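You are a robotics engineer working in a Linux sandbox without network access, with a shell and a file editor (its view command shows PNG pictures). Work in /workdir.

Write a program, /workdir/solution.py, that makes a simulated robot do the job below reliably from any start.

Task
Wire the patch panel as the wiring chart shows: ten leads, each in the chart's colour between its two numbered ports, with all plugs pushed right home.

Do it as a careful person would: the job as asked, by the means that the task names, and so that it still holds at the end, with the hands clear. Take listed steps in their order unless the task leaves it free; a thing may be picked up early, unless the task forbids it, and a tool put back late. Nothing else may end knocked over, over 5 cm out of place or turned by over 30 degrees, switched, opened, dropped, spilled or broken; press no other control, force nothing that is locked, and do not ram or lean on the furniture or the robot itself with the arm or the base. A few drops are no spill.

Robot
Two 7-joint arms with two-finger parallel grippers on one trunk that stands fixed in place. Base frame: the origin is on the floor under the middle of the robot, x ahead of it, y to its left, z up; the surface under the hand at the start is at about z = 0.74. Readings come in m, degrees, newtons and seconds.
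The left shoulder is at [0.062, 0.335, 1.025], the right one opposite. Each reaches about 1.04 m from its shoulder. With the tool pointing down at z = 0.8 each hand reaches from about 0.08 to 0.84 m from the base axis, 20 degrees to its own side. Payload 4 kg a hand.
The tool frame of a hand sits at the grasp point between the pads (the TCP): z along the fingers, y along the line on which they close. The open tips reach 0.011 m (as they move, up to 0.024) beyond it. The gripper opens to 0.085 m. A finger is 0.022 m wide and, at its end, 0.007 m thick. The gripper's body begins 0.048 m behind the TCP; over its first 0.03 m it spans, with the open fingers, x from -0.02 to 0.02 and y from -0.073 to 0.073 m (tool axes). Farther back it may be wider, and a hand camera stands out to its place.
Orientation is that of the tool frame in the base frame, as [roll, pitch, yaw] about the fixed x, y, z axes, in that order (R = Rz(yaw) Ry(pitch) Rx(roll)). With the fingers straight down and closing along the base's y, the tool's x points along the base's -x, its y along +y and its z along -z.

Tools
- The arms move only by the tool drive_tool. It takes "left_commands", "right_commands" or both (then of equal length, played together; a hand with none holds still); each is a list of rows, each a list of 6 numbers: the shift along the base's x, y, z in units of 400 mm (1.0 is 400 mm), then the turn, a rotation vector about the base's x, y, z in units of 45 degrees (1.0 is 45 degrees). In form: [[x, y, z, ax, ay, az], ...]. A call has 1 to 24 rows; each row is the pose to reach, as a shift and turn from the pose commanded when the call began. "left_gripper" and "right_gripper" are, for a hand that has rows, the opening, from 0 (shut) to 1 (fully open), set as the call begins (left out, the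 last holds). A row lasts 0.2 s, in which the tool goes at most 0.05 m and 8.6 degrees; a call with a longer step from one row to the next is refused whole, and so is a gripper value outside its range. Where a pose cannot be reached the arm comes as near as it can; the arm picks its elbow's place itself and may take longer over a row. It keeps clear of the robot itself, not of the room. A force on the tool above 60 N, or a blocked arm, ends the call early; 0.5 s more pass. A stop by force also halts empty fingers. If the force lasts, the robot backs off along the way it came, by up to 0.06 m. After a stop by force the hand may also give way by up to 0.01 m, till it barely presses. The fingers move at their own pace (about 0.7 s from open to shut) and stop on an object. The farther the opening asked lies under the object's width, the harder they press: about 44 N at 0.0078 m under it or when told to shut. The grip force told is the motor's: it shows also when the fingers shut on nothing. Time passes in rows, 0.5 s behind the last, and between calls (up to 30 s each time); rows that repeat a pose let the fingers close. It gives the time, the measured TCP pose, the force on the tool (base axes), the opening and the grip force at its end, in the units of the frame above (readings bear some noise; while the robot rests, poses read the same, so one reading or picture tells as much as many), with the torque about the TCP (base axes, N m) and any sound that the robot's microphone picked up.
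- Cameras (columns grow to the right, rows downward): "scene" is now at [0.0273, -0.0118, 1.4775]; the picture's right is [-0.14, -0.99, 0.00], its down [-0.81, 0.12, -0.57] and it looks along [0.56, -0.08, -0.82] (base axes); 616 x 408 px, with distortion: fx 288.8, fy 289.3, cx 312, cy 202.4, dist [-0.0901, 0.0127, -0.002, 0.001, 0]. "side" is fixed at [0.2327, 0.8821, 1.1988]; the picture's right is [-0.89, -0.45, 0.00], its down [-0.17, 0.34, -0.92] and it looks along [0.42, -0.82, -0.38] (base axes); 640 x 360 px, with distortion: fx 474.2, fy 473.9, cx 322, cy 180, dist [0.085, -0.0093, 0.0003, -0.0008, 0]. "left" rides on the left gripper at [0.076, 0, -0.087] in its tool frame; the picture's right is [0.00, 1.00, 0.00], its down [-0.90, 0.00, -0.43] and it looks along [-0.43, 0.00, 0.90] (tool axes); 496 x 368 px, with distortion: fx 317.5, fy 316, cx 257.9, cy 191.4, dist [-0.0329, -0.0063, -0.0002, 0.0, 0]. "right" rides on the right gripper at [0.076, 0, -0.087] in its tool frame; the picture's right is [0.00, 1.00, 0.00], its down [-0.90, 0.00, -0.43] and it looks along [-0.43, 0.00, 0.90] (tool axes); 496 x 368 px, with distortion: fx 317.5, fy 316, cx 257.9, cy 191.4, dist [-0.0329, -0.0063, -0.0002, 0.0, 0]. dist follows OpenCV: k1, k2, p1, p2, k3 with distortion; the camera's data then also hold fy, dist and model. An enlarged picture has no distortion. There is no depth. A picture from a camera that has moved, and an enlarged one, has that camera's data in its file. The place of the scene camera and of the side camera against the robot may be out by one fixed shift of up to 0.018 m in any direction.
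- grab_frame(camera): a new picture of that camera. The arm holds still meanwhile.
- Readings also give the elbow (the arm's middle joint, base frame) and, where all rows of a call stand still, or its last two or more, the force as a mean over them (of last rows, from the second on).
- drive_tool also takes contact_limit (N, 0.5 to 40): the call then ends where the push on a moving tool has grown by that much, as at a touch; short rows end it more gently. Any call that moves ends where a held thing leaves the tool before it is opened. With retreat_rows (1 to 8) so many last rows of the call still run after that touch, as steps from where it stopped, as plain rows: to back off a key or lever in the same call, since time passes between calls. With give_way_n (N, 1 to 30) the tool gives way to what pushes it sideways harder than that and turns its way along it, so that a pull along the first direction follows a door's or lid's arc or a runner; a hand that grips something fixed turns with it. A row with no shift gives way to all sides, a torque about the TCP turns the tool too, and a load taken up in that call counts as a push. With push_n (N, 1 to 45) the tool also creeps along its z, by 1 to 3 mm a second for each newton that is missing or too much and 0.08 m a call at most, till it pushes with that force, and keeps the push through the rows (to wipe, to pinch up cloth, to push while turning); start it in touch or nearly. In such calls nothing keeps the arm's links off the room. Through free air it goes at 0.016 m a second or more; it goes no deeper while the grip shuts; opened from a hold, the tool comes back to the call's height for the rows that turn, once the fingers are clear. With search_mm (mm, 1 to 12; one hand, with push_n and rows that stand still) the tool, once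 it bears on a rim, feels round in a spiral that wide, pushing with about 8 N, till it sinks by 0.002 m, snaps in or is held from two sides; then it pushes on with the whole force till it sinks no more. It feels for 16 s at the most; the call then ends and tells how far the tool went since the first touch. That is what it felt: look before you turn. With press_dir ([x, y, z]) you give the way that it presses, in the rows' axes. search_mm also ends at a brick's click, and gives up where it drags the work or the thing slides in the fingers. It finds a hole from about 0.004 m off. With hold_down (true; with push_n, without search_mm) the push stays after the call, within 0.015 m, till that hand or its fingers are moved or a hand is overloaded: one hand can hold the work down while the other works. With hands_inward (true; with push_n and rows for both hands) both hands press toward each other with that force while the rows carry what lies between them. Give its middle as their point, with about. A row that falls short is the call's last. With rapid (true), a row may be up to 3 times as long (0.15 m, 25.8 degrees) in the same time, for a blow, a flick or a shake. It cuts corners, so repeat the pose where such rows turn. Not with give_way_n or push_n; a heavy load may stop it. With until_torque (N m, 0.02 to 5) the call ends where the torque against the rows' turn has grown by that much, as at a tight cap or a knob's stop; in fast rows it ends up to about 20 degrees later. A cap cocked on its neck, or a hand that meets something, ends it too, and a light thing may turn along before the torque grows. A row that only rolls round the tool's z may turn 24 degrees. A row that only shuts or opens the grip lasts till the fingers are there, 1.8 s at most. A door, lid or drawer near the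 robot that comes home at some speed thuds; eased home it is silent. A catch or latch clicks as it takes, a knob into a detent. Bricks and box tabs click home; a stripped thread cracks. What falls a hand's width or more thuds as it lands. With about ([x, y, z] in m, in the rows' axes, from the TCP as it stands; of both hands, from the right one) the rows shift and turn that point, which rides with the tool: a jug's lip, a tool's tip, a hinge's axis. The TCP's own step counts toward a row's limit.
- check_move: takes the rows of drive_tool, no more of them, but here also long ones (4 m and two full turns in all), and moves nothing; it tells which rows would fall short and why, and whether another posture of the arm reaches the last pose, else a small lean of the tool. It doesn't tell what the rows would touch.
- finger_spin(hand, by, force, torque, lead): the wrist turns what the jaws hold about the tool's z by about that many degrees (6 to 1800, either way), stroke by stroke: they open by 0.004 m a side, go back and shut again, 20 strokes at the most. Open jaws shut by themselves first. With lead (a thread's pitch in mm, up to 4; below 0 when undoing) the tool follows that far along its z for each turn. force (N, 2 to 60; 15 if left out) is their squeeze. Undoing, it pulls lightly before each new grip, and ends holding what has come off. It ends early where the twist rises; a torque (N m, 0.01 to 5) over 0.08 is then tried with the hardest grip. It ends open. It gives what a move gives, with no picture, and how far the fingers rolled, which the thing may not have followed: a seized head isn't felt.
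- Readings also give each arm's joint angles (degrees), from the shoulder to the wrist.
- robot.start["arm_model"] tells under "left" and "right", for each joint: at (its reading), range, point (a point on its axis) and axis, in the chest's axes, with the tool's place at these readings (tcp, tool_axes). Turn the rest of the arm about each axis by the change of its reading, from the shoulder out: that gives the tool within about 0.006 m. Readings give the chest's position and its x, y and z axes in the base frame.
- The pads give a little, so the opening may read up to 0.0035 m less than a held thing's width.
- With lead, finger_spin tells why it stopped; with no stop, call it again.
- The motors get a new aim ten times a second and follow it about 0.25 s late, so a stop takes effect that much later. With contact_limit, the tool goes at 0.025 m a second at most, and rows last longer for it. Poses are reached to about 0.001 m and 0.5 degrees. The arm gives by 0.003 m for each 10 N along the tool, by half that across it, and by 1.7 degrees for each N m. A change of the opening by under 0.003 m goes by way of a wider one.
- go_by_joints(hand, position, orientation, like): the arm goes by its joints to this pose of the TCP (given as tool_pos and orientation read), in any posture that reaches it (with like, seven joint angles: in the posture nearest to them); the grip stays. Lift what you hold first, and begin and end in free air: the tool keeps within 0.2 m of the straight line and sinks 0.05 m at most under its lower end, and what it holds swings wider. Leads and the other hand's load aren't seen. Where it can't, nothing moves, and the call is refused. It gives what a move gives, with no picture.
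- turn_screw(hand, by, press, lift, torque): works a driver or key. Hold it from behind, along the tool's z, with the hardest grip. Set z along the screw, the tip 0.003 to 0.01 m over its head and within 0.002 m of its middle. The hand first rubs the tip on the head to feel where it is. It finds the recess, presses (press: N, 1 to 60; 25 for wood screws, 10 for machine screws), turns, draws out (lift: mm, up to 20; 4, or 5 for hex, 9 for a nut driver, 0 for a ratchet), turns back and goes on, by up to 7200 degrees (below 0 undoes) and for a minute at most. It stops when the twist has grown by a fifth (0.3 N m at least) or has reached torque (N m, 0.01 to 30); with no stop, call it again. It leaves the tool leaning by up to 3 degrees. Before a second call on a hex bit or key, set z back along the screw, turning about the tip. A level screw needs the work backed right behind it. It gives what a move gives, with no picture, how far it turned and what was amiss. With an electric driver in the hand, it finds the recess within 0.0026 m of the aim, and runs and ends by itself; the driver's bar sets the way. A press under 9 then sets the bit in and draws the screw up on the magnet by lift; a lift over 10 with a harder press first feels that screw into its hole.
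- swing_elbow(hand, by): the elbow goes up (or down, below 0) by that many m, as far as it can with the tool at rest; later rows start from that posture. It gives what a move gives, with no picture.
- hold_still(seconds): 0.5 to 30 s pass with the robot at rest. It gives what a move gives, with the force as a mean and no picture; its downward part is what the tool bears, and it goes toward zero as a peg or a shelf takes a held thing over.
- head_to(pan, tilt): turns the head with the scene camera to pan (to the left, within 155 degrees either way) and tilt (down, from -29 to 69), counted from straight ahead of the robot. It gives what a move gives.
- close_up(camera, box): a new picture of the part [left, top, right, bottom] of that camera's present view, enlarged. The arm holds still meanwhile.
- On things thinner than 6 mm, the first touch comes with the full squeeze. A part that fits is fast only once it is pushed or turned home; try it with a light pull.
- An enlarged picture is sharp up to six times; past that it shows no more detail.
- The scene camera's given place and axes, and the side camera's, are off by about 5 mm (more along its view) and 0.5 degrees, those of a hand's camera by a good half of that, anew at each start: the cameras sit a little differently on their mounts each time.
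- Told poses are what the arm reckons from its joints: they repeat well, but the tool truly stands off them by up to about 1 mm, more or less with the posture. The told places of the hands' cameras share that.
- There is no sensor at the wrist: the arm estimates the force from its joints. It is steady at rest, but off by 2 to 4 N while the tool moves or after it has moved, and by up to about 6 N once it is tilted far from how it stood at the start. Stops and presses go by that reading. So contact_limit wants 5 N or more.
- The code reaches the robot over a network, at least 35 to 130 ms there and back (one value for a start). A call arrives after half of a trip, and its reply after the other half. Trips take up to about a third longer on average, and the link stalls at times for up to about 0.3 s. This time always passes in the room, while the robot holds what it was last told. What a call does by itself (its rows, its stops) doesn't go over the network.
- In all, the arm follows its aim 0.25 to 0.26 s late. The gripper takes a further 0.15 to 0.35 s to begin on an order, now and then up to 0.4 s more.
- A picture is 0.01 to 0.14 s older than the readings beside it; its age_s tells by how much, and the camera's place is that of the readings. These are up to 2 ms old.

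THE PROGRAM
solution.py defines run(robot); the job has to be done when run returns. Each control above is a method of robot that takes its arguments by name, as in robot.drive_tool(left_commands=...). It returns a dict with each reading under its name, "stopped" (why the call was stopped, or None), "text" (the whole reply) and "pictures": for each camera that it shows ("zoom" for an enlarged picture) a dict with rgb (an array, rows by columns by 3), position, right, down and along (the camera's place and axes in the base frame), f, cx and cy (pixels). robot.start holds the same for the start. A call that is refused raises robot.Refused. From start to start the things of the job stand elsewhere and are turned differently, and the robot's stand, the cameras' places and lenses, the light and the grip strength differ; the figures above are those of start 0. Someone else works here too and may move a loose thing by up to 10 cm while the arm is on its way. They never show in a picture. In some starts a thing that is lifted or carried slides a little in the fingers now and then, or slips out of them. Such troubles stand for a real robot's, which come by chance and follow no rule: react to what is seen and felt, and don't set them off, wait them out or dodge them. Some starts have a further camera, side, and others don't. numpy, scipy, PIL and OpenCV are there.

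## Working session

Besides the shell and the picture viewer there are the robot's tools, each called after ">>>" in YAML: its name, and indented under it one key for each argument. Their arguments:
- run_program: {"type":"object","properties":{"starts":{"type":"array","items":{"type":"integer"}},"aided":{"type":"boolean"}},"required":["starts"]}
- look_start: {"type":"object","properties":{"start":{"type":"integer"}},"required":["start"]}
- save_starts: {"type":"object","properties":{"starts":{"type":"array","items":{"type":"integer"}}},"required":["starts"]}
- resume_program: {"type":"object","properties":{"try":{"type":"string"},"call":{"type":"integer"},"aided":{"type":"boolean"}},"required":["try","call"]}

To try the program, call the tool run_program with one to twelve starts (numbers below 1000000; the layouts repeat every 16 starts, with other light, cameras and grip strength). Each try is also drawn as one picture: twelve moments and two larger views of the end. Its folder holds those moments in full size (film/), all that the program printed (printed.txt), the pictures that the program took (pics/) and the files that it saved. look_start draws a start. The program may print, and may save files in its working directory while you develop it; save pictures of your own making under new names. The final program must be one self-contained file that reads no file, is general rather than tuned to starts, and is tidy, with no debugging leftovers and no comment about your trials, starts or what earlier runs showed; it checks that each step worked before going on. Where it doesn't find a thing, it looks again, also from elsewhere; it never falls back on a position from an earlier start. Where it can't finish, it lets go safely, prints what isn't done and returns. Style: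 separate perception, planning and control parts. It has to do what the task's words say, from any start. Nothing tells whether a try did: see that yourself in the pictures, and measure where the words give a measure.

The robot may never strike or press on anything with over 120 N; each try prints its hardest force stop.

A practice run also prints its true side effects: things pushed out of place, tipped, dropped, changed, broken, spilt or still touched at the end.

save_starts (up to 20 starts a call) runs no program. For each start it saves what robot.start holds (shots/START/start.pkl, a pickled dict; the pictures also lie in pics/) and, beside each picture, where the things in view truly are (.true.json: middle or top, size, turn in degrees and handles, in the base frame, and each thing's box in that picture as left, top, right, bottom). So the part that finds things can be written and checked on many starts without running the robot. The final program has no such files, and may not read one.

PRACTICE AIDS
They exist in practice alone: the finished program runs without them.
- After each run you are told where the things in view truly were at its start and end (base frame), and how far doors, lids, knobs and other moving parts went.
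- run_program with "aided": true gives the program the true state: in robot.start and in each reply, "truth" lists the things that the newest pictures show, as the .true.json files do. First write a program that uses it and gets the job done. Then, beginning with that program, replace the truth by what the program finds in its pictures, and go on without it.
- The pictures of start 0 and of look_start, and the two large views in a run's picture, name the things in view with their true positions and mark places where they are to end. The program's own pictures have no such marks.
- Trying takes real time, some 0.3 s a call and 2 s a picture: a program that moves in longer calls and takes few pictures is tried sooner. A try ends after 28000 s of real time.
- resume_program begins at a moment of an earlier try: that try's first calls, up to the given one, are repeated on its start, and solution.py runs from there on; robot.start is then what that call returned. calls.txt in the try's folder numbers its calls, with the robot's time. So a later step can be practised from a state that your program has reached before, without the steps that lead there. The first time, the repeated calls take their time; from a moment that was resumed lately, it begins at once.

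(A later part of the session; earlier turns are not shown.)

```bash
cd /workdir; ls; ls runs | tail -30; cat dev/sum.sh; cat dev/build.sh; wc -l src/*
```

```text
__pycache__
dev
pics
runs
shots
solution.py
src
start0
viz
019_start125
019_start126
019_start127
020_start128
020_start129
020_start131
020_start133
020_start134
020_start136
020_start139
020_start142
021_start139
022_start208
022_start209
022_start210
022_start211
022_start212
022_start214
022_start216
022_start218
022_start219
022_start220
022_start222
022_start223
023_start208
023_start209
023_start211
023_start218
023_start219
023_start223
#!/bin/bash
# compact view of a run's log
grep -v ' \. ' $1/log.txt | grep -v -e '\] plugs' -e 'obstructed False' -e "mean force" -e '\] miss' -e '\]  {}' | sed -e 's/measure_//' -e 's/_plug//' -e 's/ cpu.*//' -e 's/  */ /g' | cut -c1-${2:-150}
#!/bin/bash
# build.sh '<json cfg>'  -> dev build ; build.sh final -> clean build
cd /workdir
if [ "$1" = final ]; then cat src/p[1-8]_*.py | grep -v '^ *note(' > solution.py
else cat src/p[1-8]_*.py > solution.py; python3 -c "import sys;print(open('dev/wrap.py').read().replace('@CFG@',sys.argv[1]))" "$1" >> solution.py; fi
python3 -m py_compile solution.py && wc -l solution.py
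  177 src/p1_head.py
  226 src/p2_view.py
  268 src/p3_plugs.py
  308 src/p5_plan.py
  676 src/p7_control.py
 1655 total
```

```bash
cd /workdir; cat src/p7_control.py
```

```text
# ======================================================================================
# Control
# ======================================================================================

class Setback(Exception):
    """A step has not worked."""


class LeadMissing(Setback):
    """A search of the whole bench has found no lead to take."""


def close_up(robot, camera, pixel, size, zoom):
    half = size / zoom / 2
    middle = np.clip(pixel, half, size - half)
    return robot.close_up(camera=camera, box=[*(middle - half).tolist(), *(middle + half).tolist()])["pictures"]["zoom"]


class Arm:
    """One arm with its gripper and its camera."""

    def __init__(self, robot, hand):
        self.robot, self.hand, self.side = robot, hand, SIDES[hand]
        self.kinematics = Kinematics(robot.start, hand)
        self.reading = robot.start
        self.lens = View(robot.start["pictures"][hand])
        self.aim = self.pose      # the pose that the arm is told to hold: the next rows count from it
        self.trim = np.zeros(6)   # the correction of its camera's mounting
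        self.panel = None         # the panel as this arm has measured it
        self.held = None          # the plug in its fingers, in the tool frame
        self.let_go = None        # where it last let go of a loose plug
        self.snapped = False      # whether a plug has been heard to snap in

    def read(self, name):
        return self.reading[f"{self.hand}_{name}"]

    @property
    def pose(self):
        axes = Rotation.from_euler("xyz", self.read("orientation"), degrees=True).as_matrix()
        return np.array(self.read("tool_pos")), axes

    def reaches(self, *poses):
        return all(self.kinematics.posture(pose) is not None for pose in poses)

    def take_reply(self, reply, goal):
        """Takes in the reply to a move; True if it ended at its goal."""
        self.reading = reply
        self.snapped |= "snap" in str(reply.get("heard"))
        arrived = not reply["stopped"] and np.linalg.norm(self.pose[0] - goal[0]) < 0.003
        self.aim = goal if arrived else self.pose
        return arrived

    def check_stop(self):
        if self.reading["stopped"]:
            raise Setback(f"the {self.hand} arm was stopped ({self.reading['stopped'].split(';')[0]})")

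    def drive(self, poses, opening=None, **options):
        """One call of the robot's drive through these poses; True if it ended at the last."""
        position, axes = self.aim
        rows = [[*(place - position) / 0.4, *Rotation.from_matrix(goal @ axes.T).as_rotvec(degrees=True) / 45.0]
                for place, goal in poses]
        options[f"{self.hand}_commands"] = np.array(rows).tolist()
        if opening is not None:
            options[f"{self.hand}_gripper"] = opening / FULL_OPENING
        return self.take_reply(self.robot.drive_tool(**options), poses[-1])

    def move(self, *poses, opening=None, step=0.03, rest=1):
        """Moves through free air along straight lines."""
        rows = rows_through(self.aim, list(poses), step) + [poses[-1]] * rest
        for first in range(0, len(rows), 24):
            part = rows[first:first + 24]
            if not self.drive(part, opening):
                self.check_stop()
                self.drive(rows_through(self.aim, part[-1:], step) + part[-1:])
                self.check_stop()
            if np.linalg.norm(self.pose[0] - part[-1][0]) > 0.012:
                raise Setback(f"the {self.hand} arm fell short of its aim")

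    def swing(self, pose):
        """Moves by the joints into a posture with room to move on; False if the robot finds no way."""
        joints = self.kinematics.posture(pose)
        like = {} if joints is None else {"like": joints.tolist()}
        orientation = Rotation.from_matrix(pose[1]).as_euler("xyz", degrees=True).tolist()
        try:
            reply = self.robot.go_by_joints(hand=self.hand, position=pose[0].tolist(), orientation=orientation, **like)
        except self.robot.Refused:
            return False
        self.take_reply(reply, pose)
        self.check_stop()
        return True

    def travel(self, pose):
        """Goes a long way, high above the work."""
        if not self.swing(pose):
            halfway = (self.aim[0] + pose[0]) / 2, tool_frame(180.0, 90.0)
            if not self.swing(halfway):
                self.move(halfway)
            if not self.swing(pose):
                raise Setback(f"the {self.hand} arm found no way")

    def rise(self, height):
        """Goes straight up, or by the joints if the arm's posture does not allow that."""
        if self.aim[0][2] < height - 0.005:
            above = raised(self.aim, height - self.aim[0][2])
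            try:
                self.move(above, rest=0)
            except Setback:
                if self.reading["stopped"] or not self.swing(raised(above, 0.04)):
                    raise

    def go(self, pose, opening=None):
        """Goes straight to a pose that is near and takes no great turn, or else up, across and down."""
        joints = self.kinematics.posture(pose)
        change = np.full(7, 180.0) if joints is None else np.abs(joints - self.read("joint angles"))
        angle = np.degrees(Rotation.from_matrix(pose[1] @ self.aim[1].T).magnitude())
        easy = angle < 9.0 or (angle < 60.0 and change.max() < 55.0)
        if np.linalg.norm((pose[0] - self.aim[0])[:2]) > 0.11 or not easy:
            self.rise(TRAVEL_Z)
            self.travel(raised(pose, max(0.0, TRAVEL_Z - pose[0][2])))
        self.move(pose, opening=opening)

    def settle(self):
        """Lets a hanging lead stop swinging."""
        self.reading = self.robot.hold_still(seconds=4.0)

    def feel(self, pose, limit):
        """Moves slowly towards a pose until something resists; True if it did."""
        return not self.drive(rows_through(self.aim, [pose], 0.004)[:24], contact_limit=limit)

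    def press(self, force, **options):
        """Pushes straight down with this force."""
        self.drive([self.aim] * 4, push_n=force, press_dir=[0.0, 0.0, -1.0], **options)
        self.aim = self.pose

    def holds_plug(self):
        return -0.0025 < self.read("width") - 2 * BODY_RADIUS < 0.0015 and self.read("grasp_force") > 10.0

    def close_on(self, held):
        self.drive([self.aim], 0.0)
        if not self.holds_plug():
            raise Setback("the fingers did not close on the plug alone")
        self.held = held

    def release(self, opening):
        if self.held is not None:
            self.let_go, self.held = self.held.moved(*self.pose).centre, None
        self.drive([self.aim], opening)

    def look(self, target=None, zoom=1.0):
        """A picture from the hand's camera, enlarged round a point if one is given."""
        if target is None:
            return View(self.robot.grab_frame(camera=self.hand)["pictures"][self.hand], self.trim)
        position, axes = self.pose
        x, y, z = (target - position - axes @ CAMERA_PLACE) @ axes @ turn([0, 1, 0], -CAMERA_TILT)
        pixel = self.lens.middle + self.lens.focal * [y / z, -x / z]
        return View(close_up(self.robot, self.hand, pixel, self.lens.size, zoom), self.trim)


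@dataclass
class Seat:
    """A plug in its socket: its colour, the hand's pose as it pushed, and what is known of the push."""
    colour: str
    pose: tuple
    pushes: int = 0
    snapped: bool = False
    home: bool = False

    def is_home(self, gap):
        """Judges a measured gap.

        Further pushes must make up for a snap that was not heard, and for a black plug's less exact measure."""
        if self.snapped and self.pushes > 1:
            return gap < (0.002 if self.colour == "black" else 0.0012)
        return self.colour != "black" and gap < 0.0007 and (self.snapped or self.pushes > 2)


class Job:
    """The wiring, step by step."""

    # Where a loose plug is looked for: ahead of and outward from the panel's middle, and the camera's distance.
    ZONES = {"side": (-0.09, 0.36, 0.40), "front": (-0.13, 0.06, 0.34), "panel": (-0.03, 0.06, 0.34),
             "back": (0.08, 0.38, 0.36)}

    def __init__(self, robot):
        self.robot = robot
        self.troubles = (Setback, robot.Refused)
        self.arms = {hand: Arm(robot, hand) for hand in SIDES}
        self.panel = None    # the panel as the head's camera sees it
        self.links = []      # the chart's lines
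        self.seats = {}      # the filled sockets, by row and port
        self.tried = []      # where plugs were tried for the present link
        self.zone = "side"   # where its lead is most likely to be
        self.layings = 0     # how often its lead has been laid over the panel's edge

    def other(self, arm):
        return next(other for other in self.arms.values() if other is not arm)

    def usable(self, arm, *poses):
        return arm.reaches(*poses) and all(clearance(pose, arm.panel, self.seats) > 0.0 for pose in poses)

    def park(self, arm):
        arm.go((np.array([0.40, 0.5 * arm.side, 1.08]), tool_frame(180.0, 115.0)))

    def stand_aside(self, arm):
        """Keeps an idle arm on its own side, out of the other's way."""
        if arm.panel.local(arm.pose[0])[1] * arm.side < 0.3 or arm.pose[0][2] < arm.panel.centre[2] + 0.1:
            ahead, outward, distance = self.ZONES["side"]
            pose = self.outlook(arm, arm.panel.point(ahead, outward * arm.side, -PANEL_HEIGHT), distance)
            self.park(arm) if pose is None else arm.go(pose)

    # ---- getting to know the bench --------------------------------------------------

    def scene(self):
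        return View(self.robot.grab_frame(camera="scene")["pictures"]["scene"])

    def enlarged(self, scene, target, zoom):
        return View(close_up(self.robot, "scene", scene.project(target), scene.size, zoom))

    def survey(self):
        """Finds the panel and reads the chart with the head's camera."""
        for pan, tilt in ((5.0, 50.0), (0.0, 42.0), (18.0, 52.0), (-15.0, 52.0), (5.0, 60.0)):
            self.robot.head_to(pan=pan, tilt=tilt)
            scene = self.scene()
            self.panel = find_panel(scene, (0.56, 0.05), (0.22, 0.35), 0.002)
            for zoom in (2.5, 2.0) if self.panel else ():
                self.links = read_chart(self.enlarged(scene, chart_plane(self.panel)[0], zoom), self.panel) or []
                if self.links:
                    return
        raise Setback("the chart could not be read" if self.panel else "the panel was not found")

    def calibrate(self, arm):
        """Measures the panel and the hand camera's mounting from three sides."""
        rough = self.panel
        for distance in (0.33, 0.37, 0.30):
            arm.go(viewpoint(rough.point(0.0, 0.02 * arm.side), rough.yaw + 180.0, 115.0, distance))
            first = arm.look()
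            panel = find_panel(first, rough.centre, (0.06, 0.08), 0.0015)
            panel = panel and count_off_ports(first, panel)
            if panel is None:
                continue
            pictures = [first.picture]
            panel, trim, _ = calibrate(pictures, panel, np.zeros(6))
            for left, pitch in ((0.09, 105.0), (0.13, 150.0)):
                pose = panel.point(-0.015, left * arm.side, 0.085), tool_frame(panel.yaw + 95.0 * arm.side, pitch)
                arm.go(pose) if len(pictures) == 1 else arm.move(pose)
                pictures.append(arm.look().picture)
            for _ in range(2):
                panel, trim, counts = calibrate(pictures, panel, trim)
            if min(counts) >= 6:
                arm.panel, arm.trim = panel, trim
                return
        raise Setback(f"the {arm.hand} camera did not see the sockets")

    def prepare(self):
        for arm in self.arms.values():
            arm.rise(1.08)
            self.park(arm)
        self.survey()
        for arm in self.arms.values():
            self.calibrate(arm)
            self.stand_aside(arm)

    # ---- finding plugs --------------------------------------------------------------

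    def viewpoints(self, arm, target, azimuth, distance, asides, pitches):
        """The first set of viewpoints for a target that the arm can take; None if there is none."""
        options = ([viewpoint(target, azimuth, pitch, distance + further, aside) for aside in asides]
                   for further in (0.0, 0.04, 0.08) for pitch in pitches)
        return next((poses for poses in options if self.usable(arm, *poses)), None)

    def outlook(self, arm, target, distance, azimuth=180.0):
        poses = self.viewpoints(arm, target, arm.panel.yaw + azimuth, distance, [0.0], (100.0, 90.0, 80.0, 70.0))
        return poses and poses[0]

    def candidates(self, arm, colour, ahead, left, distance, azimuth=180.0):
        """What looks like unplugged plugs of this colour round a place, and the map that shows them."""
        target = arm.panel.point(ahead, left, -PANEL_HEIGHT)
        pose = self.outlook(arm, target, distance, azimuth)
        if pose is None:
            return [], None
        arm.go(pose, PICK_OPENING)
        table = TableMap(arm.look(), arm.panel, target, (distance * 1.1, distance * 1.4), arm.panel.covers(target))
        taken = [arm.panel.socket(*place) for place, seat in self.seats.items() if seat.colour == colour]
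        return [plug for plug in table.plugs(colour)
                if all(np.linalg.norm(plug.centre - socket) > 0.02 for socket in taken)], table

    def inspect(self, arm, guess):
        """Measures a plug from close by; returns it with the views, or None if there is no plug to take."""
        options = (self.viewpoints(arm, guess.centre, azimuth, 0.19, (0.03, -0.03), (90.0, 80.0, 100.0, 70.0, 112.0, 125.0))
                   for azimuth in (*azimuths_along(guess, arm.side), 180.0))
        poses = next(filter(None, options), None)
        if poses is None:
            return None
        arm.go(poses[0])
        first = arm.look(guess.centre, 2.0)
        guess = nearest_plug(first, arm.panel, guess)
        if guess is None:
            return None
        arm.move(poses[1])
        views = first, arm.look(guess.centre, 2.5)
        plug = measure_lying_plug(views, guess, arm.panel)
        return (plug, views) if plug.score > 0.5 and abs(plug.pitch) < 70.0 else None

    def tries_at(self, plug, radius=0.012):
        return sum(np.linalg.norm(plug.centre - place) < radius for place in self.tried)

    def awkwardness(self, arm, plug, table):
        """Low for the plug that is best to take.

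        A cable keeps a kink behind a plug that has been held, and that plug would land badly as the free end."""
        crowding = table.at(table.clutter, plugging_grasp(plug).footprint(), 0.0).mean()
        wrist_turn = abs(wrapped(plug.azimuth - 150.0 * arm.side)) / 180.0
        held_before = twist(plug.azimuth, arm.side) < 120.0 and any(
            each.let_go is not None and np.linalg.norm((plug.centre - each.let_go)[:2]) < 0.04
            for each in self.arms.values())
        return 0.4 * self.tries_at(plug, 0.03) + 0.7 * wrist_turn + crowding - 0.6 * held_before - plug.score
< truncated lines 317-361 >
...tre, 0.045)
        arm.go(raised(grasp.pose, 0.05), grasp.opening)
        if not by_panel:
            arm.move(raised(grasp.pose, 0.013))
        if arm.feel(grasp.pose, 9.0) and arm.pose[0][2] > grasp.pose[0][2] + 0.0012:
            raise Setback("the fingers did not get down to the plug")
        arm.close_on(grasp.held)

    def put_down(self, arm, pose):
        arm.move(raised(pose, 0.008))
        arm.feel(pose, 8.0)
        arm.release(PICK_OPENING)
        arm.move(raised(arm.aim, 0.05), rest=0)

    def lift_path(self, arm, pose, held):
        return next((path for path in lift_paths(pose, held, arm.panel, arm.side) if arm.reaches(*path)), None)

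    def handy_path(self, arm, pose, held, anchor):
        paths = handy_paths(pose, held, arm.panel, anchor, arm.side)
        return next((path for path in paths if arm.reaches(*path) and self.usable(arm, path[-1])), None)

    def lift(self, arm):
        path = self.lift_path(arm, arm.aim, arm.held)
        if path is None:
            raise Setback(f"the {arm.hand} arm cannot lift the lead from there")
        self.zone = "front"
        arm.move(*path, rest=0)

    def stage(self, arm):
        """Lays the held lead out in front of the panel."""
        self.lift(arm)
        path = next((path for path in staging_paths(arm.held, arm.panel, arm.side) if arm.reaches(*path)), None)
        if path is None:
            raise Setback(f"the {arm.hand} arm cannot lay the lead out")
        arm.travel(path[0])
        arm.move(path[0], rest=0)
        arm.settle()
        arm.move(*path[1:-1], step=0.02, rest=0)
        self.put_down(arm, path[-1])

    def lay_handy(self, arm, anchor):
        """Lays the held end of a half-plugged lead where it is easy to take."""
        path = self.handy_path(arm, arm.aim, arm.held, anchor)
        if path is None:
            raise Setback(f"the {arm.hand} arm cannot lay the plug down")
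        arm.move(*path[:-1], step=0.015, rest=0)
        self.put_down(arm, path[-1])

    def free_place(self, arm, grasp, table):
        """The pose that puts a gripped plug where it can be taken for inserting; None if there is none nearby."""
        plug = grasp.plug
        for place in shifted_plugs(plug):
            goal, pose = plugging_grasp(place), (grasp.pose[0] + place.centre - plug.centre, grasp.pose[1])
            patch = level_grid(place.centre, 0.06, 0.058, 0.002, place.azimuth).reshape(-1, 3)
            offsets = patch - plug.centre
            own = (np.abs(offsets @ heading(plug.azimuth + 90.0)) < 0.009) & (offsets @ plug.axis < 0.03)
            if (table.at(table.surface, patch, False).all() and table.at(table.clutter, patch[~own], 1.0).max() < 0.4
                    and self.usable(arm, goal.pose, pose)):
                return pose
        return None

    def choose_grasp(self, arm, plug, views, can_carry, handing_over=False):
        """The grasp for inserting if there is room for it, or else one for shifting the plug; None if neither.

        To hand a lead over, the hand faces the cable: it can then put the plug down pointing to the other arm."""
        def possible(grasp):
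            return (self.usable(arm, grasp.pose, raised(grasp.pose, 0.05))
                    and fingers_fit(grasp, arm.panel, self.seats) and can_carry(grasp))

        grasp, tries = plugging_grasp(plug), self.tries_at(plug)
        crowded = obstructed(views, grasp)
        if not handing_over and not crowded and tries < 2 and possible(grasp):
            return grasp
        depth = 0.0017 + 0.0007 * (tries % 3) if crowded or tries else 0.0045
        azimuths = (plug.azimuth + 180.0, plug.azimuth) if handing_over else azimuths_along(plug, arm.side)
        return next(filter(possible, moving_grasps(plug, depth, azimuths)), None)

    def take_lead(self, arm, colour):
        """Grips a loose lead of this colour by one plug, first moving it if it lies badly or out of reach."""
        for _ in range(6):
            holder, plug, views, table = self.find_loose_plug(arm, colour)
            grasp = self.choose_grasp(holder, plug, views, lambda grasp: self.lift_path(holder, grasp.pose, grasp.held),
                                      handing_over=holder is not arm)
            if grasp is None:
                self.tried += [plug.centre] * 2
                continue
            if grasp.inserts:
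                self.grip(arm, grasp)
                return
            shift = holder is arm and self.tries_at(plug) < 3 and not arm.panel.covers(plug.centre)
            nearby = self.free_place(arm, grasp, table) if shift else None
            self.grip(holder, grasp)
            if nearby is None:
                self.stage(holder)
            else:
                arm.move(raised(grasp.pose, 0.02), raised(nearby, 0.02), step=0.015, rest=0)
                self.put_down(arm, nearby)
        raise Setback(f"the {colour} lead could not be taken")

    def take_free_end(self, arm, colour, anchor):
        """Grips the free plug of a half-plugged lead, first moving it if it lies badly; False if it cannot."""
        for _ in range(3):
            found = self.find_free_end(arm, colour, anchor)
            grasp = found and self.tries_at(found[0], 0.02) < 3 and self.choose_grasp(
                arm, *found, lambda grasp: self.handy_path(arm, grasp.pose, grasp.held, anchor))
            if not grasp:
                break
            self.grip(arm, grasp)
            if grasp.inserts:
                return True
            self.lay_handy(arm, anchor)
        return False

    # ---- plugging in ----------------------------------------------------------------

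    def check_hold(self, arm):
        """Measures where the plug now is in the fingers."""
        if not arm.holds_plug():
            raise Setback("the plug has left the fingers")
        held = measure_held_plug(arm.look(arm.held.moved(*arm.pose).centre, 4.0), arm.pose, arm.held)
        if held.score > 1.2:
            arm.held = held
        if held.score <= 1.2 or not insertable(held, arm.panel):
            raise Setback("the plug has slid too far in the fingers")

    def insert(self, arm, row, port):
        """Brings the held plug's pin into a socket, pushes and lets go."""
        def tip_at(point):
            return upright(arm.held, point, arm.panel, arm.side)

        socket = arm.panel.socket(row, port)
        waiting, *approach = entry_points(arm.panel, row, port, arm.side)
        for search in (4.0, 6.0, 8.0):
            arm.move(tip_at(waiting))
            self.check_hold(arm)
            arm.move(*map(tip_at, approach), step=0.015)
            arm.snapped = False
            if arm.feel(tip_at(socket - UP * 0.007), 9.0):
                arm.press(15.0, search_mm=search)
            if arm.holds_plug() and arm.held.moved(*arm.pose).tip[2] < socket[2] - 0.004:
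                note("entered", row, port, ((arm.held.moved(*arm.pose).tip - socket) * 1000).round(1))
                self.seats[row, port] = Seat(arm.held.colour, arm.pose)
                self.push(arm, self.seats[row, port])
                return
            arm.move(raised(arm.aim, 0.02), rest=0)
        raise Setback("the pin did not find the socket")

    def push(self, arm, seat):
        arm.held = None
        arm.press(26.0 + 3.0 * min(seat.pushes, 2))
        seat.pose, seat.pushes, seat.snapped = arm.pose, seat.pushes + 1, seat.snapped or arm.snapped
        arm.release(NARROW_OPENING)

    def measure_gap(self, arm, row, port):
        """How far the plug in a socket stands above its seat.

        A doubtful reading is checked from another place. If cables hide the plug from all of them,
        its snap has to tell."""
        seat, socket = self.seats[row, port], arm.panel.socket(row, port)
        gaps = []
        for distance, height, nearer in ((0.05, 0.015, 0.0), (0.06, 0.02, 0.025), (0.06, 0.04, 0.0)):
            position, axes = backed(seat.pose, distance, height)
            arm.go((position - heading(arm.panel.yaw) * nearer, axes), NARROW_OPENING)
            gap = seating_gap(arm.look(socket + UP * 0.015, 3.0), seat.colour, socket)
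            if gap is not None:
                gaps.append(gap)
                if gap < 0.0015 or len(gaps) > 1:
                    break
        gap = min(gaps, default=0.0 if seat.snapped else 0.004)
        if np.isinf(gap):
            del self.seats[row, port]
            raise Setback(f"the plug did not stay in {ROW_NAMES[row]} {port}")
        return gap

    def regrip(self, arm, row, port, gap):
        """Grips a plug that stands in its socket."""
        seat, socket = self.seats[row, port], arm.panel.socket(row, port)
        pose = raised(seat.pose, socket[2] + gap + 0.005 - lowest_finger(seat.pose))
        arm.move(backed(pose, 0.03, 0.003), pose, step=0.015)
        arm.close_on(Plug(seat.colour, socket + UP * (gap + BODY_LENGTH / 2), -UP).seen_from(*arm.pose))
        arm.snapped = False

    def unplug(self, arm, row, port, gap):
        """Draws a plug out of its socket and takes it back the way it came."""
        self.regrip(arm, row, port, gap)
        del self.seats[row, port]
        arm.move(raised(arm.aim, PIN_LENGTH + 0.006 - gap), step=0.004)
        arm.move(*(upright(arm.held, point, arm.panel, arm.side)
                   for point in reversed(entry_points(arm.panel, row, port, arm.side))), step=0.015, rest=0)

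    def secure(self, arm, row, port):
        """Looks at a plug in its socket, and pushes it again with a fresh grip until it is right home.

        One that still stands proud may have a cable under it; it is drawn out and put in anew."""
        while True:
            seat = self.seats[row, port]
            gap = self.measure_gap(arm, row, port)
            seat.home = seat.is_home(gap)
            if seat.home:
                return
            if seat.pushes > 2:
                self.unplug(arm, row, port, gap)
                raise Setback(f"the plug would not go home in {ROW_NAMES[row]} {port}")
            self.regrip(arm, row, port, gap)
            self.push(arm, seat)

    # ---- whole links ----------------------------------------------------------------

    def filled(self, link):
        """The link's sockets that hold a plug, the latest first."""
        return [place for place in reversed(self.seats) if place in link.places]

    def is_done(self, link):
        return all(place in self.seats and self.seats[place].home for place in link.places)

    def laying_path(self, arm, link):
        return laying_path(arm.held, arm.panel, link.ports[TESTER], arm.side, self.layings)

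    def plug_first_end(self, arm, link):
        """Lays the held lead over the panel's front edge and plugs it into the TESTER row."""
        path = self.laying_path(arm, link)
        self.tried, self.zone, self.layings = [], "front", self.layings + 1
        arm.move(*path[:3], rest=3)
        arm.move(*path[3:], step=0.02, rest=0)
        self.insert(arm, TESTER, link.ports[TESTER])

    def start_link(self, arm, link):
        self.take_lead(arm, link.colour)
        self.stand_aside(self.other(arm))
        self.lift(arm)
        arm.travel(self.laying_path(arm, link)[0])
        self.plug_first_end(arm, link)

    def finish_link(self, arm, link, first):
        """Plugs in a lead's free end. If that lies where it cannot be taken, the lead is laid anew."""
        self.stand_aside(self.other(arm))
        if self.take_free_end(arm, link.colour, arm.panel.socket(*first)):
            row, port = next(place for place in link.places if place != first)
            self.seats[first].home = False
            arm.move(*closing_path(arm.aim, arm.held, arm.panel, port, arm.side), step=0.02, rest=0)
            self.insert(arm, row, port)
        else:
            print(f"{link}: the free plug cannot be taken where it lies, so the lead is laid anew")
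            self.unplug(arm, *first, self.measure_gap(arm, *first))
            arm.move(*self.laying_path(arm, link)[::-1], step=0.02, rest=4)
            self.plug_first_end(arm, link)

    def advance(self, arm, link):
        """Plugs in one more end of a link, and makes sure that what is plugged in is home."""
        filled = self.filled(link)
        if not filled:
            self.start_link(arm, link)
        elif len(filled) == 1:
            self.finish_link(arm, link, filled[0])
        for place in self.filled(link):
            if not self.seats[place].home:
                self.secure(arm, *place)
        arm.move(backed(arm.aim, 0.04, 0.045), rest=0)

    def recover(self, arm, link):
        """Lays down what the hand still holds, opens the fingers and lifts them clear."""
        def loaded():
            return arm.held is not None and arm.read("width") > 0.002

        filled = self.filled(link)
        with suppress(*self.troubles):
            if loaded():
                self.lay_handy(arm, arm.panel.socket(*filled[0])) if filled else self.stage(arm)
        with suppress(*self.troubles):
            if loaded():
                arm.move(raised(arm.aim, min(0.0, arm.panel.ground_z(arm.aim[0]) + 0.05 - lowest_finger(arm.aim))))
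        with suppress(*self.troubles):
            if arm.read("width") < 0.02 or arm.pose[0][2] < arm.panel.centre[2] + 0.1:
                arm.release(PICK_OPENING)
                arm.move(backed(arm.aim, 0.04, 0.02), rest=0)

    def wire(self, arm, link):
        self.tried, self.zone, self.layings = [], "side", 0
        for _ in range(12):
            try:
                self.advance(arm, link)
            except self.troubles as trouble:
                print(f"{link}: {trouble}")
                for each in self.arms.values():
                    self.recover(each, link)
                if isinstance(trouble, LeadMissing):
                    return
            if self.is_done(link):
                return

    def withdraw(self):
        for arm in self.arms.values():
            with suppress(*self.troubles):
                self.park(arm)

    def unfinished(self):
        """The links that are not done, counting those that a last look finds to have lost a plug."""
        view = self.enlarged(self.scene(), self.panel.centre, 3.0)
        return [link for link in self.links if not self.is_done(link)
                or any(socket_state(view, link.colour, self.panel.socket(*place)) == "empty" for place in link.places)]

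    def run(self):
        try:
            self.prepare()
        except self.troubles as trouble:
            self.withdraw()
            print(f"Not done: nothing is wired, because {trouble}.")
            return
        for hand, link in plan_order(self.links):
            self.wire(self.arms[hand], link)
        self.withdraw()
        print("\n".join(f"Not done: {link}." for link in self.unfinished()) or "All ten leads are wired and pushed home.")


def run(robot):
    Job(robot).run()
```

```bash
cd /workdir; sed -n 315,365p src/p7_control.py; cat src/p5_plan.py
```

```text
            for each in self.arms.values())
        return 0.4 * self.tries_at(plug, 0.03) + 0.7 * wrist_turn + crowding - 0.6 * held_before - plug.score

    def find_loose_plug(self, arm, colour):
        """Looks in the likeliest zone, then everywhere else.

        Returns the arm that found a plug, the plug, its views and the map round it."""
        other = self.other(arm)
        places = [(arm, "side"), (arm, "front"), (other, "side"), (other, "front"),
                  (arm, "panel"), (other, "panel"), (arm, "back"), (other, "back")]
        places.sort(key=lambda place: place != (arm, self.zone))
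        for looker, zone in places + places:
            self.stand_aside(self.other(looker))
            ahead, outward, distance = self.ZONES[zone]
            for _ in range(3):
                plugs, table = self.candidates(looker, colour, ahead, outward * looker.side, distance)
                plugs = [plug for plug in plugs if self.tries_at(plug) < 4]
                if not plugs:
                    break
                guess = min(plugs, key=lambda plug: self.awkwardness(looker, plug, table))
                found = self.inspect(looker, guess)
                if found:
                    return looker, *found, table
                self.tried += [guess.centre] * 2
        raise LeadMissing(f"no loose {colour} lead was found")

    def find_free_end(self, arm, colour, anchor):
        """The free plug of the lead whose other plug is in the socket `anchor`, with its views.

        None unless it lies on the table."""
        left = arm.panel.local(anchor)[1]
        likeliest = arm.panel.point(-0.14, left + 0.03 * arm.side, -PANEL_HEIGHT)
        for ahead, outward, distance, azimuth in ((-0.14, 0.03, 0.22, 145.0), (-0.14, 0.0, 0.34, 180.0),
                                                  (-0.11, 0.15, 0.34, 180.0)):
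            plugs, _ = self.candidates(arm, colour, ahead, left + outward * arm.side, distance, azimuth * arm.side)
            for guess in sorted(plugs, key=lambda plug: np.linalg.norm(plug.centre - likeliest) - 0.2 * plug.score)[:3]:
                found = np.linalg.norm(guess.centre - anchor) < CABLE_LENGTH + 0.04 and self.inspect(arm, guess)
                if found:
                    return found
        return None

    # ---- taking and moving plugs ----------------------------------------------------

    def grip(self, arm, grasp):
        """Comes down on a lying plug and closes the fingers on it."""
        self.tried.append(grasp.plug.centre)
        by_panel = arm.panel.covers(grasp.plug.centre, 0.045)
        arm.go(raised(grasp.pose, 0.05), grasp.opening)
        if not by_panel:
            arm.move(raised(grasp.pose, 0.013))
        if arm.feel(grasp.pose, 9.0) and arm.pose[0][2] > grasp.pose[0][2] + 0.0012:
# ======================================================================================
# Planning
# ======================================================================================

# A plug that is to be inserted is gripped with the fingers at a slant to its pin. The hand can
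# then pick it off the table, and it leans to one side, clear of the panel, when the pin points down.
SLANT = 60.0
LEAN_AZIMUTH, EASY_AZIMUTH = 100.0, 115.0
PICK_OPENING, NARROW_OPENING = 0.028, 0.021

# The line in front of the panel over which leads hang, and a height that clears the arches of finished leads.
STRIP = -PANEL_DEPTH / 2 - 0.08
TRAVEL_Z = TABLE_Z + PANEL_HEIGHT + 0.17

# Spheres round the hand, its camera and the wrist: x, y, z in the tool frame, and radius.
HAND_SHAPE = np.array([
    [0.085, 0.0, -0.105, 0.027], [0.0, 0.045, -0.06, 0.02], [0.0, -0.045, -0.06, 0.02],
    [0.0, 0.026, -0.025, 0.014], [0.0, -0.026, -0.025, 0.014], [0.0, 0.0, -0.10, 0.045],
    [-0.04, 0.0, -0.12, 0.025], [0.06, 0.025, -0.16, 0.028], [0.06, -0.025, -0.16, 0.028],
    [0.0, 0.0, -0.16, 0.05], [0.0, 0.0, -0.23, 0.05], [0.0, 0.0, -0.31, 0.05]])


def azimuth_of(axes):
    """The azimuth of tool axes made by tool_frame."""
    return np.degrees(np.arctan2(-axes[0, 1], axes[1, 1]))


def twist(azimuth, side):
    """How far a hand at this azimuth is turned from the middle of its wrist's range."""
    return abs(wrapped(azimuth - EASY_AZIMUTH * side))


class Kinematics:
    """One arm as a shoulder, an elbow and a wrist, with the lengths of the robot's own model."""

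    def __init__(self, start, hand):
        model = start["arm_model"][hand]
        shoulder, elbow, wrist, tcp = (np.array(point) for point in (*model["point"][1::2], model["tcp"]))
        self.shoulder = np.array(start["chest position"]) + shoulder @ np.array(start["chest axes"])
        self.upper, self.fore, self.hand = (np.linalg.norm(link) for link in (elbow - shoulder, wrist - elbow, tcp - wrist))
        self.limits = np.array(model["range"])
        self.side = SIDES[hand]

    def posture(self, pose):
        """Joint angles for a pose, clear of their limits and with the upper arm not upright; None if there are none."""
        if twist(azimuth_of(pose[1]), self.side) > 140.0:
            return None
        options = [self.solve(pose, heading(90.0 * self.side, -up)) for up in (48.0, 40.0, 32.0, 58.0, 24.0, 70.0)]
        return max((joints for joints in options if joints is not None), key=lambda q: min(q[1], 30.0), default=None)

    def solve(self, pose, elbow_way):
        def angle(first, second, about):
            return np.degrees(np.arctan2(np.cross(first, second) @ about, first @ second))

        fingers = pose[1][:, 2]
        wrist = pose[0] - fingers * self.hand
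        reach = wrist - self.shoulder
        distance, line = np.linalg.norm(reach), unit(reach)
        along = (self.upper ** 2 - self.fore ** 2 + distance ** 2) / (2 * distance)
        by_trunk = wrist[0] < 0.22 and abs(wrist[1]) < 0.4
        if distance > self.upper + self.fore - 0.015 or along >= self.upper or by_trunk:
            return None
        elbow = line * along + unit(elbow_way - line * (elbow_way @ line)) * np.sqrt(self.upper ** 2 - along ** 2)
        upper, fore = unit(elbow), unit(reach - elbow)
        lift, bend, nod = unit(np.cross(UP, upper)), unit(np.cross(upper, fore)), unit(np.cross(fore, fingers))
        joints = np.array([angle(heading(90.0), lift, -UP), angle(UP, upper, lift), angle(lift, bend, upper),
                           angle(upper, fore, bend), angle(bend, nod, fore), angle(fore, fingers, nod),
                           angle(nod, -pose[1][:, 1], fingers)])
        if abs(joints[4]) > 120.0:
            joints[4:] = wrapped(joints[4:] * [1, -1, 1] + [180.0, 0.0, 180.0])
        joints[::2] *= self.side
        room = np.minimum(joints - self.limits[:, 0], self.limits[:, 1] - joints).min()
        return joints if room > 4.0 else None


def clearance(pose, panel, filled=()):
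    """The room between the hand and the table, the panel, the chart and the inserted plugs."""
    centres, radii = panel.local(pose[0] + HAND_SHAPE[:, :3] @ pose[1].T), HAND_SHAPE[:, 3]

    def to_box(points, low, high):
        return np.linalg.norm(np.maximum(0.0, np.maximum(np.subtract(low, points), np.subtract(points, high))), axis=1)

    corner = np.array([PANEL_DEPTH / 2, PANEL_WIDTH / 2, 0.0])
    upright = centres - np.outer(centres[:, 2] + PANEL_HEIGHT, [1 / np.tan(np.radians(CHART_LEAN)), 0, 0])
    gaps = [centres[:, 2] + PANEL_HEIGHT, to_box(centres, -corner - UP, corner),
            to_box(upright, [0.10, -0.235, -1.0], [0.3, 0.235, 0.27])]
    for row, port in filled:
        foot = panel.local(panel.socket(row, port))
        gaps.append(to_box(centres, foot, foot + UP * (BODY_LENGTH + RELIEF_LENGTH)) - BODY_RADIUS)
    return (np.min(gaps, axis=0) - radii).min()


def fingers_fit(grasp, panel, filled=()):
    """Whether the open fingers can come down for a grasp past the panel's edge and the inserted plugs."""
    pose, outer = grasp.pose, grasp.opening / 2 + FINGER_THICKNESS
    points = pose[0] + np.array([[x * FINGER_WIDTH, side * (outer + bulge), FINGER_REACH - back]
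                                 for x in (-0.5, 0.0, 0.5) for side in (-1, 1)
                                 for back, bulge in ((0.0, 0.0), (0.01, 0.0), (0.02, 0.006), (0.035, 0.009))]) @ pose[1].T
    heights = points[:, 2] - panel.centre[2]
    low = points[heights < BODY_LENGTH + RELIEF_LENGTH]
    gaps = [np.linalg.norm((low - panel.socket(*place))[:, :2], axis=1) for place in filled]
    return not (panel.covers(points[heights < 0.0], 0.004).any() or np.any(np.less(gaps, BODY_RADIUS + 0.004)))


def plan_order(links):
    """Which hand does which link, and in what order.

    The work goes from the middle of the panel outwards, so that each hand leans over empty ports."""
    links = sorted(links, key=lambda link: sum(link.ports))
    half = len(links) // 2
    left, right = [("left", link) for link in links[half - 1::-1]], [("right", link) for link in links[half:]]
    return left[:1] + right + left[1:]


def viewpoint(target, azimuth, pitch, distance, aside=0.0):
    """The pose from which the hand camera sees `target` above the fingers."""
    axes = tool_frame(azimuth, pitch)
    camera = target - heading(azimuth, pitch - CAMERA_TILT + 12.0) * distance + axes[:, 1] * aside
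    return camera - axes @ CAMERA_PLACE, axes


@dataclass
class Grasp:
    """A plug, the pose and opening with which the hand takes it, and whether it can be inserted from that grip."""
    plug: Plug
    pose: tuple
    opening: float = PICK_OPENING
    inserts: bool = False

    @property
    def held(self):
        """The plug in the tool frame."""
        return self.plug.seen_from(*self.pose)

    def footprint(self):
        """Points that the lowest parts of the fingers sweep as they come down and close."""
        position, axes = self.pose
        edge = np.array([position + axes @ [x, 0.0, FINGER_REACH] for x in np.linspace(-0.5, 0.5, 23) * FINGER_WIDTH])
        edge = edge[edge[:, 2] < edge[:, 2].min() + 0.0045]
        ahead, aside = heading(self.plug.azimuth), heading(self.plug.azimuth + 90.0)
        span = (edge - edge[0]) @ ahead
        offsets = np.arange(BODY_RADIUS + 0.0025, self.opening / 2 + FINGER_THICKNESS + 0.002, 0.001)
        points = np.array([edge[0] + ahead * a + aside * b for b in np.r_[-offsets, offsets]
                           for a in np.arange(span.min() - 0.003, span.max() + 0.003, 0.001)])
        points[:, 2] = edge[:, 2].min()
        return points


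def plugging_grasp(plug):
    """The grasp for inserting. The body sticks out beyond the fingers, so that it can be pushed home."""
    axes = tool_frame(plug.azimuth, plug.pitch + SLANT)
    axis = axes.T @ plug.axis
    under = np.cross([0, 1, 0], axis)
    corner = np.array([FINGER_WIDTH / 2, 0.0, FINGER_REACH])
    face = axis * ((corner * [-1, 1, 1]) @ axis + 0.004) + under * (corner @ under - 0.0047)
    return Grasp(plug, (plug.face - axes @ face, axes), inserts=True)


def azimuths_along(plug, side):
    """The hand's two azimuths along a plug: first the plug's own, unless that twists the wrist far."""
    own, opposite = plug.azimuth, plug.azimuth + 180.0
    return (own, opposite) if twist(own, side) < 120.0 else (opposite, own)


def moving_grasps(plug, depth, azimuths):
    """Grasps for shifting a plug, the steepest first. The fingers end `depth` below the plug's middle.

    The last ones are for a plug close to the panel: the hand opens less and leans to one side."""
    for bank, azimuth, pitch in product((0.0, 12.0, -12.0), azimuths, (90.0, 78.0, 102.0, 66.0, 114.0)):
        axes = tool_frame(azimuth, pitch, bank)
        lowest = axes @ [np.sign(90.0 - pitch) * FINGER_WIDTH / 2, 0.0, FINGER_REACH]
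        back = heading(azimuth) * np.sign(90.0 - pitch) * 0.004
        below, opening = (0.0017, NARROW_OPENING) if bank else (depth, PICK_OPENING)
        yield Grasp(plug, (plug.centre - back - UP * below - lowest, axes), opening)


def shifted_plugs(plug):
    """Places near a plug to which it can be drawn without pushing its cable, the nearest first."""
    ahead, aside = heading(plug.azimuth), heading(plug.azimuth + 90.0)
    shifts = [(a, b) for a in np.arange(0.0, 0.11, 0.01) for b in np.arange(-0.07, 0.071, 0.01) if np.hypot(a, b) > 0.015]
    return [Plug(plug.colour, plug.centre + ahead * a + aside * b, plug.axis)
            for a, b in sorted(shifts, key=lambda shift: np.hypot(*shift))]


def holding(held, tip, axes):
    """The pose with these axes that brings the held plug's tip to a point."""
    return tip - axes @ held.tip, axes


def raised(pose, height):
    return pose[0] + UP * height, pose[1]


def backed(pose, distance, height):
    """A pose drawn back along the fingers and raised."""
    return pose[0] - pose[1][:, 2] * distance + UP * height, pose[1]


def lowest_finger(pose):
    """The height of the fingers' lowest corner."""
    return pose[0][2] + pose[1][2, 2] * FINGER_REACH - np.abs(pose[1][2, :2]) @ [FINGER_WIDTH / 2, PICK_OPENING / 2]


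def slant_of(held):
    return np.degrees(np.arctan2(-held.axis[0], held.axis[2]))


def lift_paths(pose, held, panel, side):
    """Ways to lift a lead and let it hang over the strip in front of the panel; the later need less reach."""
    left = np.clip(panel.local(pose[0])[1], -0.33, 0.33)
    for pitch in (85.0, 70.0):
        axes = tool_frame(azimuth_of(pose[1]), pitch)
        up = 0.275 + (axes @ (held.tip - held.neck))[2]
        for shift in np.linspace(0.0, 0.2 * side - left, 5):
            yield [raised(pose, 0.03), (pose[0] + heading(panel.yaw + 90.0) * shift / 2 + UP * 0.16, axes),
                   holding(held, panel.point(STRIP, left + shift, up), axes)]


def laying_path(held, panel, port, side, attempt):
    """Takes a hanging lead towards a TESTER socket so that its other plug comes to lie in front of the panel.

    Each further attempt sets that plug down from another side, since it may topple either way."""
    left = panel.local(panel.socket(TESTER, port))[1]
    start = (0.04, -0.1, 0.1, -0.04)[attempt % 4]
    stations = ((STRIP, 0.10 + start, 0.245, 110.0, 85.0, 0.0), (STRIP + 0.005, 0.10 + start / 4, 0.215, 90.0, 115.0, 10.0),
                (STRIP + 0.01, 0.10, 0.185, 85.0, 145.0, 20.0), (STRIP + 0.05, 0.085, 0.115, 85.0, 150.0, 20.0),
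                (-0.035, 0.08, 0.055, 92.0, 150.0, 10.0))
    return [holding(held, panel.point(ahead, left + side * aside, up),
                    tool_frame(panel.yaw + side * azimuth, pitch, -side * bank))
            for ahead, aside, up, azimuth, pitch, bank in stations]


def closing_path(pose, held, panel, port, side):
    """Takes a lead's second plug from where it lies to the panel's front edge, turning its pin down."""
    left = panel.local(panel.socket(FIXTURE, port))[1]
    stations = ((-0.125, 0.04, 0.02, 120.0, 100.0), (-0.11, 0.025, 0.025, 102.0, 135.0))
    lift = 0.05 if panel.covers(pose[0], 0.02) else 0.025
    return [raised(pose, lift)] + [
        holding(held, panel.point(ahead, left + side * aside, up), tool_frame(panel.yaw + side * azimuth, pitch))
        for ahead, aside, up, azimuth, pitch in stations]


def entry_points(panel, row, port, side):
    """The way of a pin to a socket, from the place where the hold on the plug is checked.

    Finished leads arch sideways over the TESTER row. The plug comes in low from the free side,
    so that it pushes them aside and does not press one down onto the socket."""
    ahead, left, _ = panel.local(panel.socket(row, port))
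    stations = (((-0.045, 0.075, 0.022), (-0.012, 0.065, 0.007), (0.0, 0.03, 0.006)) if row == TESTER
                else ((-0.055, 0.015, 0.025), (0.0, 0.0, 0.014)))
    return [panel.point(ahead + a, left + side * b, up) for a, b, up in (*stations, (0.0, 0.0, 0.006))]


def upright(held, tip, panel, side):
    """The pose that points the held plug straight down, with its tip at a point."""
    pitch = 90.0 + np.clip(slant_of(held), SLANT - 20.0, SLANT + 6.0)
    return holding(held, tip, tool_frame(panel.yaw + side * LEAN_AZIMUTH, pitch))


def insertable(held, panel):
    """Whether a held plug can be set upright with enough of its pin below the fingers."""
    tip = np.zeros(3)
    return -23.0 < slant_of(held) - SLANT < 11.0 and lowest_finger(upright(held, tip, panel, 1)) > 0.009


def handy_paths(pose, held, panel, anchor, side):
    """Ways to lay a half-plugged lead's free plug where it is easy to take: in front of the panel and along it."""
    plug = held.moved(*pose)
    ahead, left, _ = panel.local(anchor)
    azimuth = azimuth_of(pose[1]) + (0.0 if held.axis[0] < 0 else 180.0)
    pitch = np.degrees(np.arctan2(-plug.axis[2], plug.axis @ heading(azimuth)))
    wanted = wrapped(panel.yaw + 110.0 * side - azimuth)
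    height = panel.centre[2] + 0.06 if panel.covers(plug.centre, 0.03) else plug.centre[2] + 0.025
    above = raised(pose, max(0.01, height - plug.centre[2]))
    level = turn(heading(azimuth + 90.0), np.clip(pitch, 0.0, 20.0) - pitch)
    for share in (1.0, 0.6, 0.3, 0.0):
        for axes in (turn(UP, wanted * share) @ level @ pose[1], turn(UP, wanted * share) @ pose[1]):
            centre = panel.point(-0.14, left + side * (0.05 if ahead > 0 else 0.13))
            goal = centre - axes @ held.centre, axes
            goal = raised(goal, panel.table_z + 0.001 - min(held.moved(*goal).lowest(), lowest_finger(goal)))
            yield [above, raised(goal, above[0][2] - goal[0][2]), goal]


def staging_paths(held, panel, side):
    """Ways to draw a hanging lead straight along the front of the panel, with the held plug's pin leading."""
    facing = -np.sign(held.axis[0])
    level = slant_of(held) % 180.0
    stations = ((-0.21, 0.26), (-0.14, 0.22), (-0.05, 0.18), (0.04, 0.105), (0.085, 0.015),
                (0.10, BODY_RADIUS - PANEL_HEIGHT + 0.001))
    for shift, lean in product((0.0, 0.05, 0.1, 0.15, 0.2), (135.0, 115.0)):
        poses = []
        for (along, up), share in zip(stations, (1.0, 0.9, 0.7, 0.35, 0.0, 0.0)):
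            axes = tool_frame(panel.yaw + 90.0 * side, level + (lean - level) * share)
            poses.append((panel.point(STRIP, side * (along * facing + shift), up) - axes @ held.neck, axes))
        yield poses


def rows_through(start, poses, step, swing=7.0):
    """Poses at small, even intervals along straight lines from `start` through `poses`."""
    rows = []
    for (first, first_axes), (last, last_axes) in zip([start] + poses, poses):
        rotation = Rotation.from_matrix(last_axes @ first_axes.T).as_rotvec(degrees=True)
        count = max(1, int(np.ceil(max(np.linalg.norm(last - first) / step, np.linalg.norm(rotation) / swing))))
        rows += [(first + (last - first) * k / count, turn(rotation, k / count) @ first_axes)
                 for k in range(1, count + 1)]
    return rows
```

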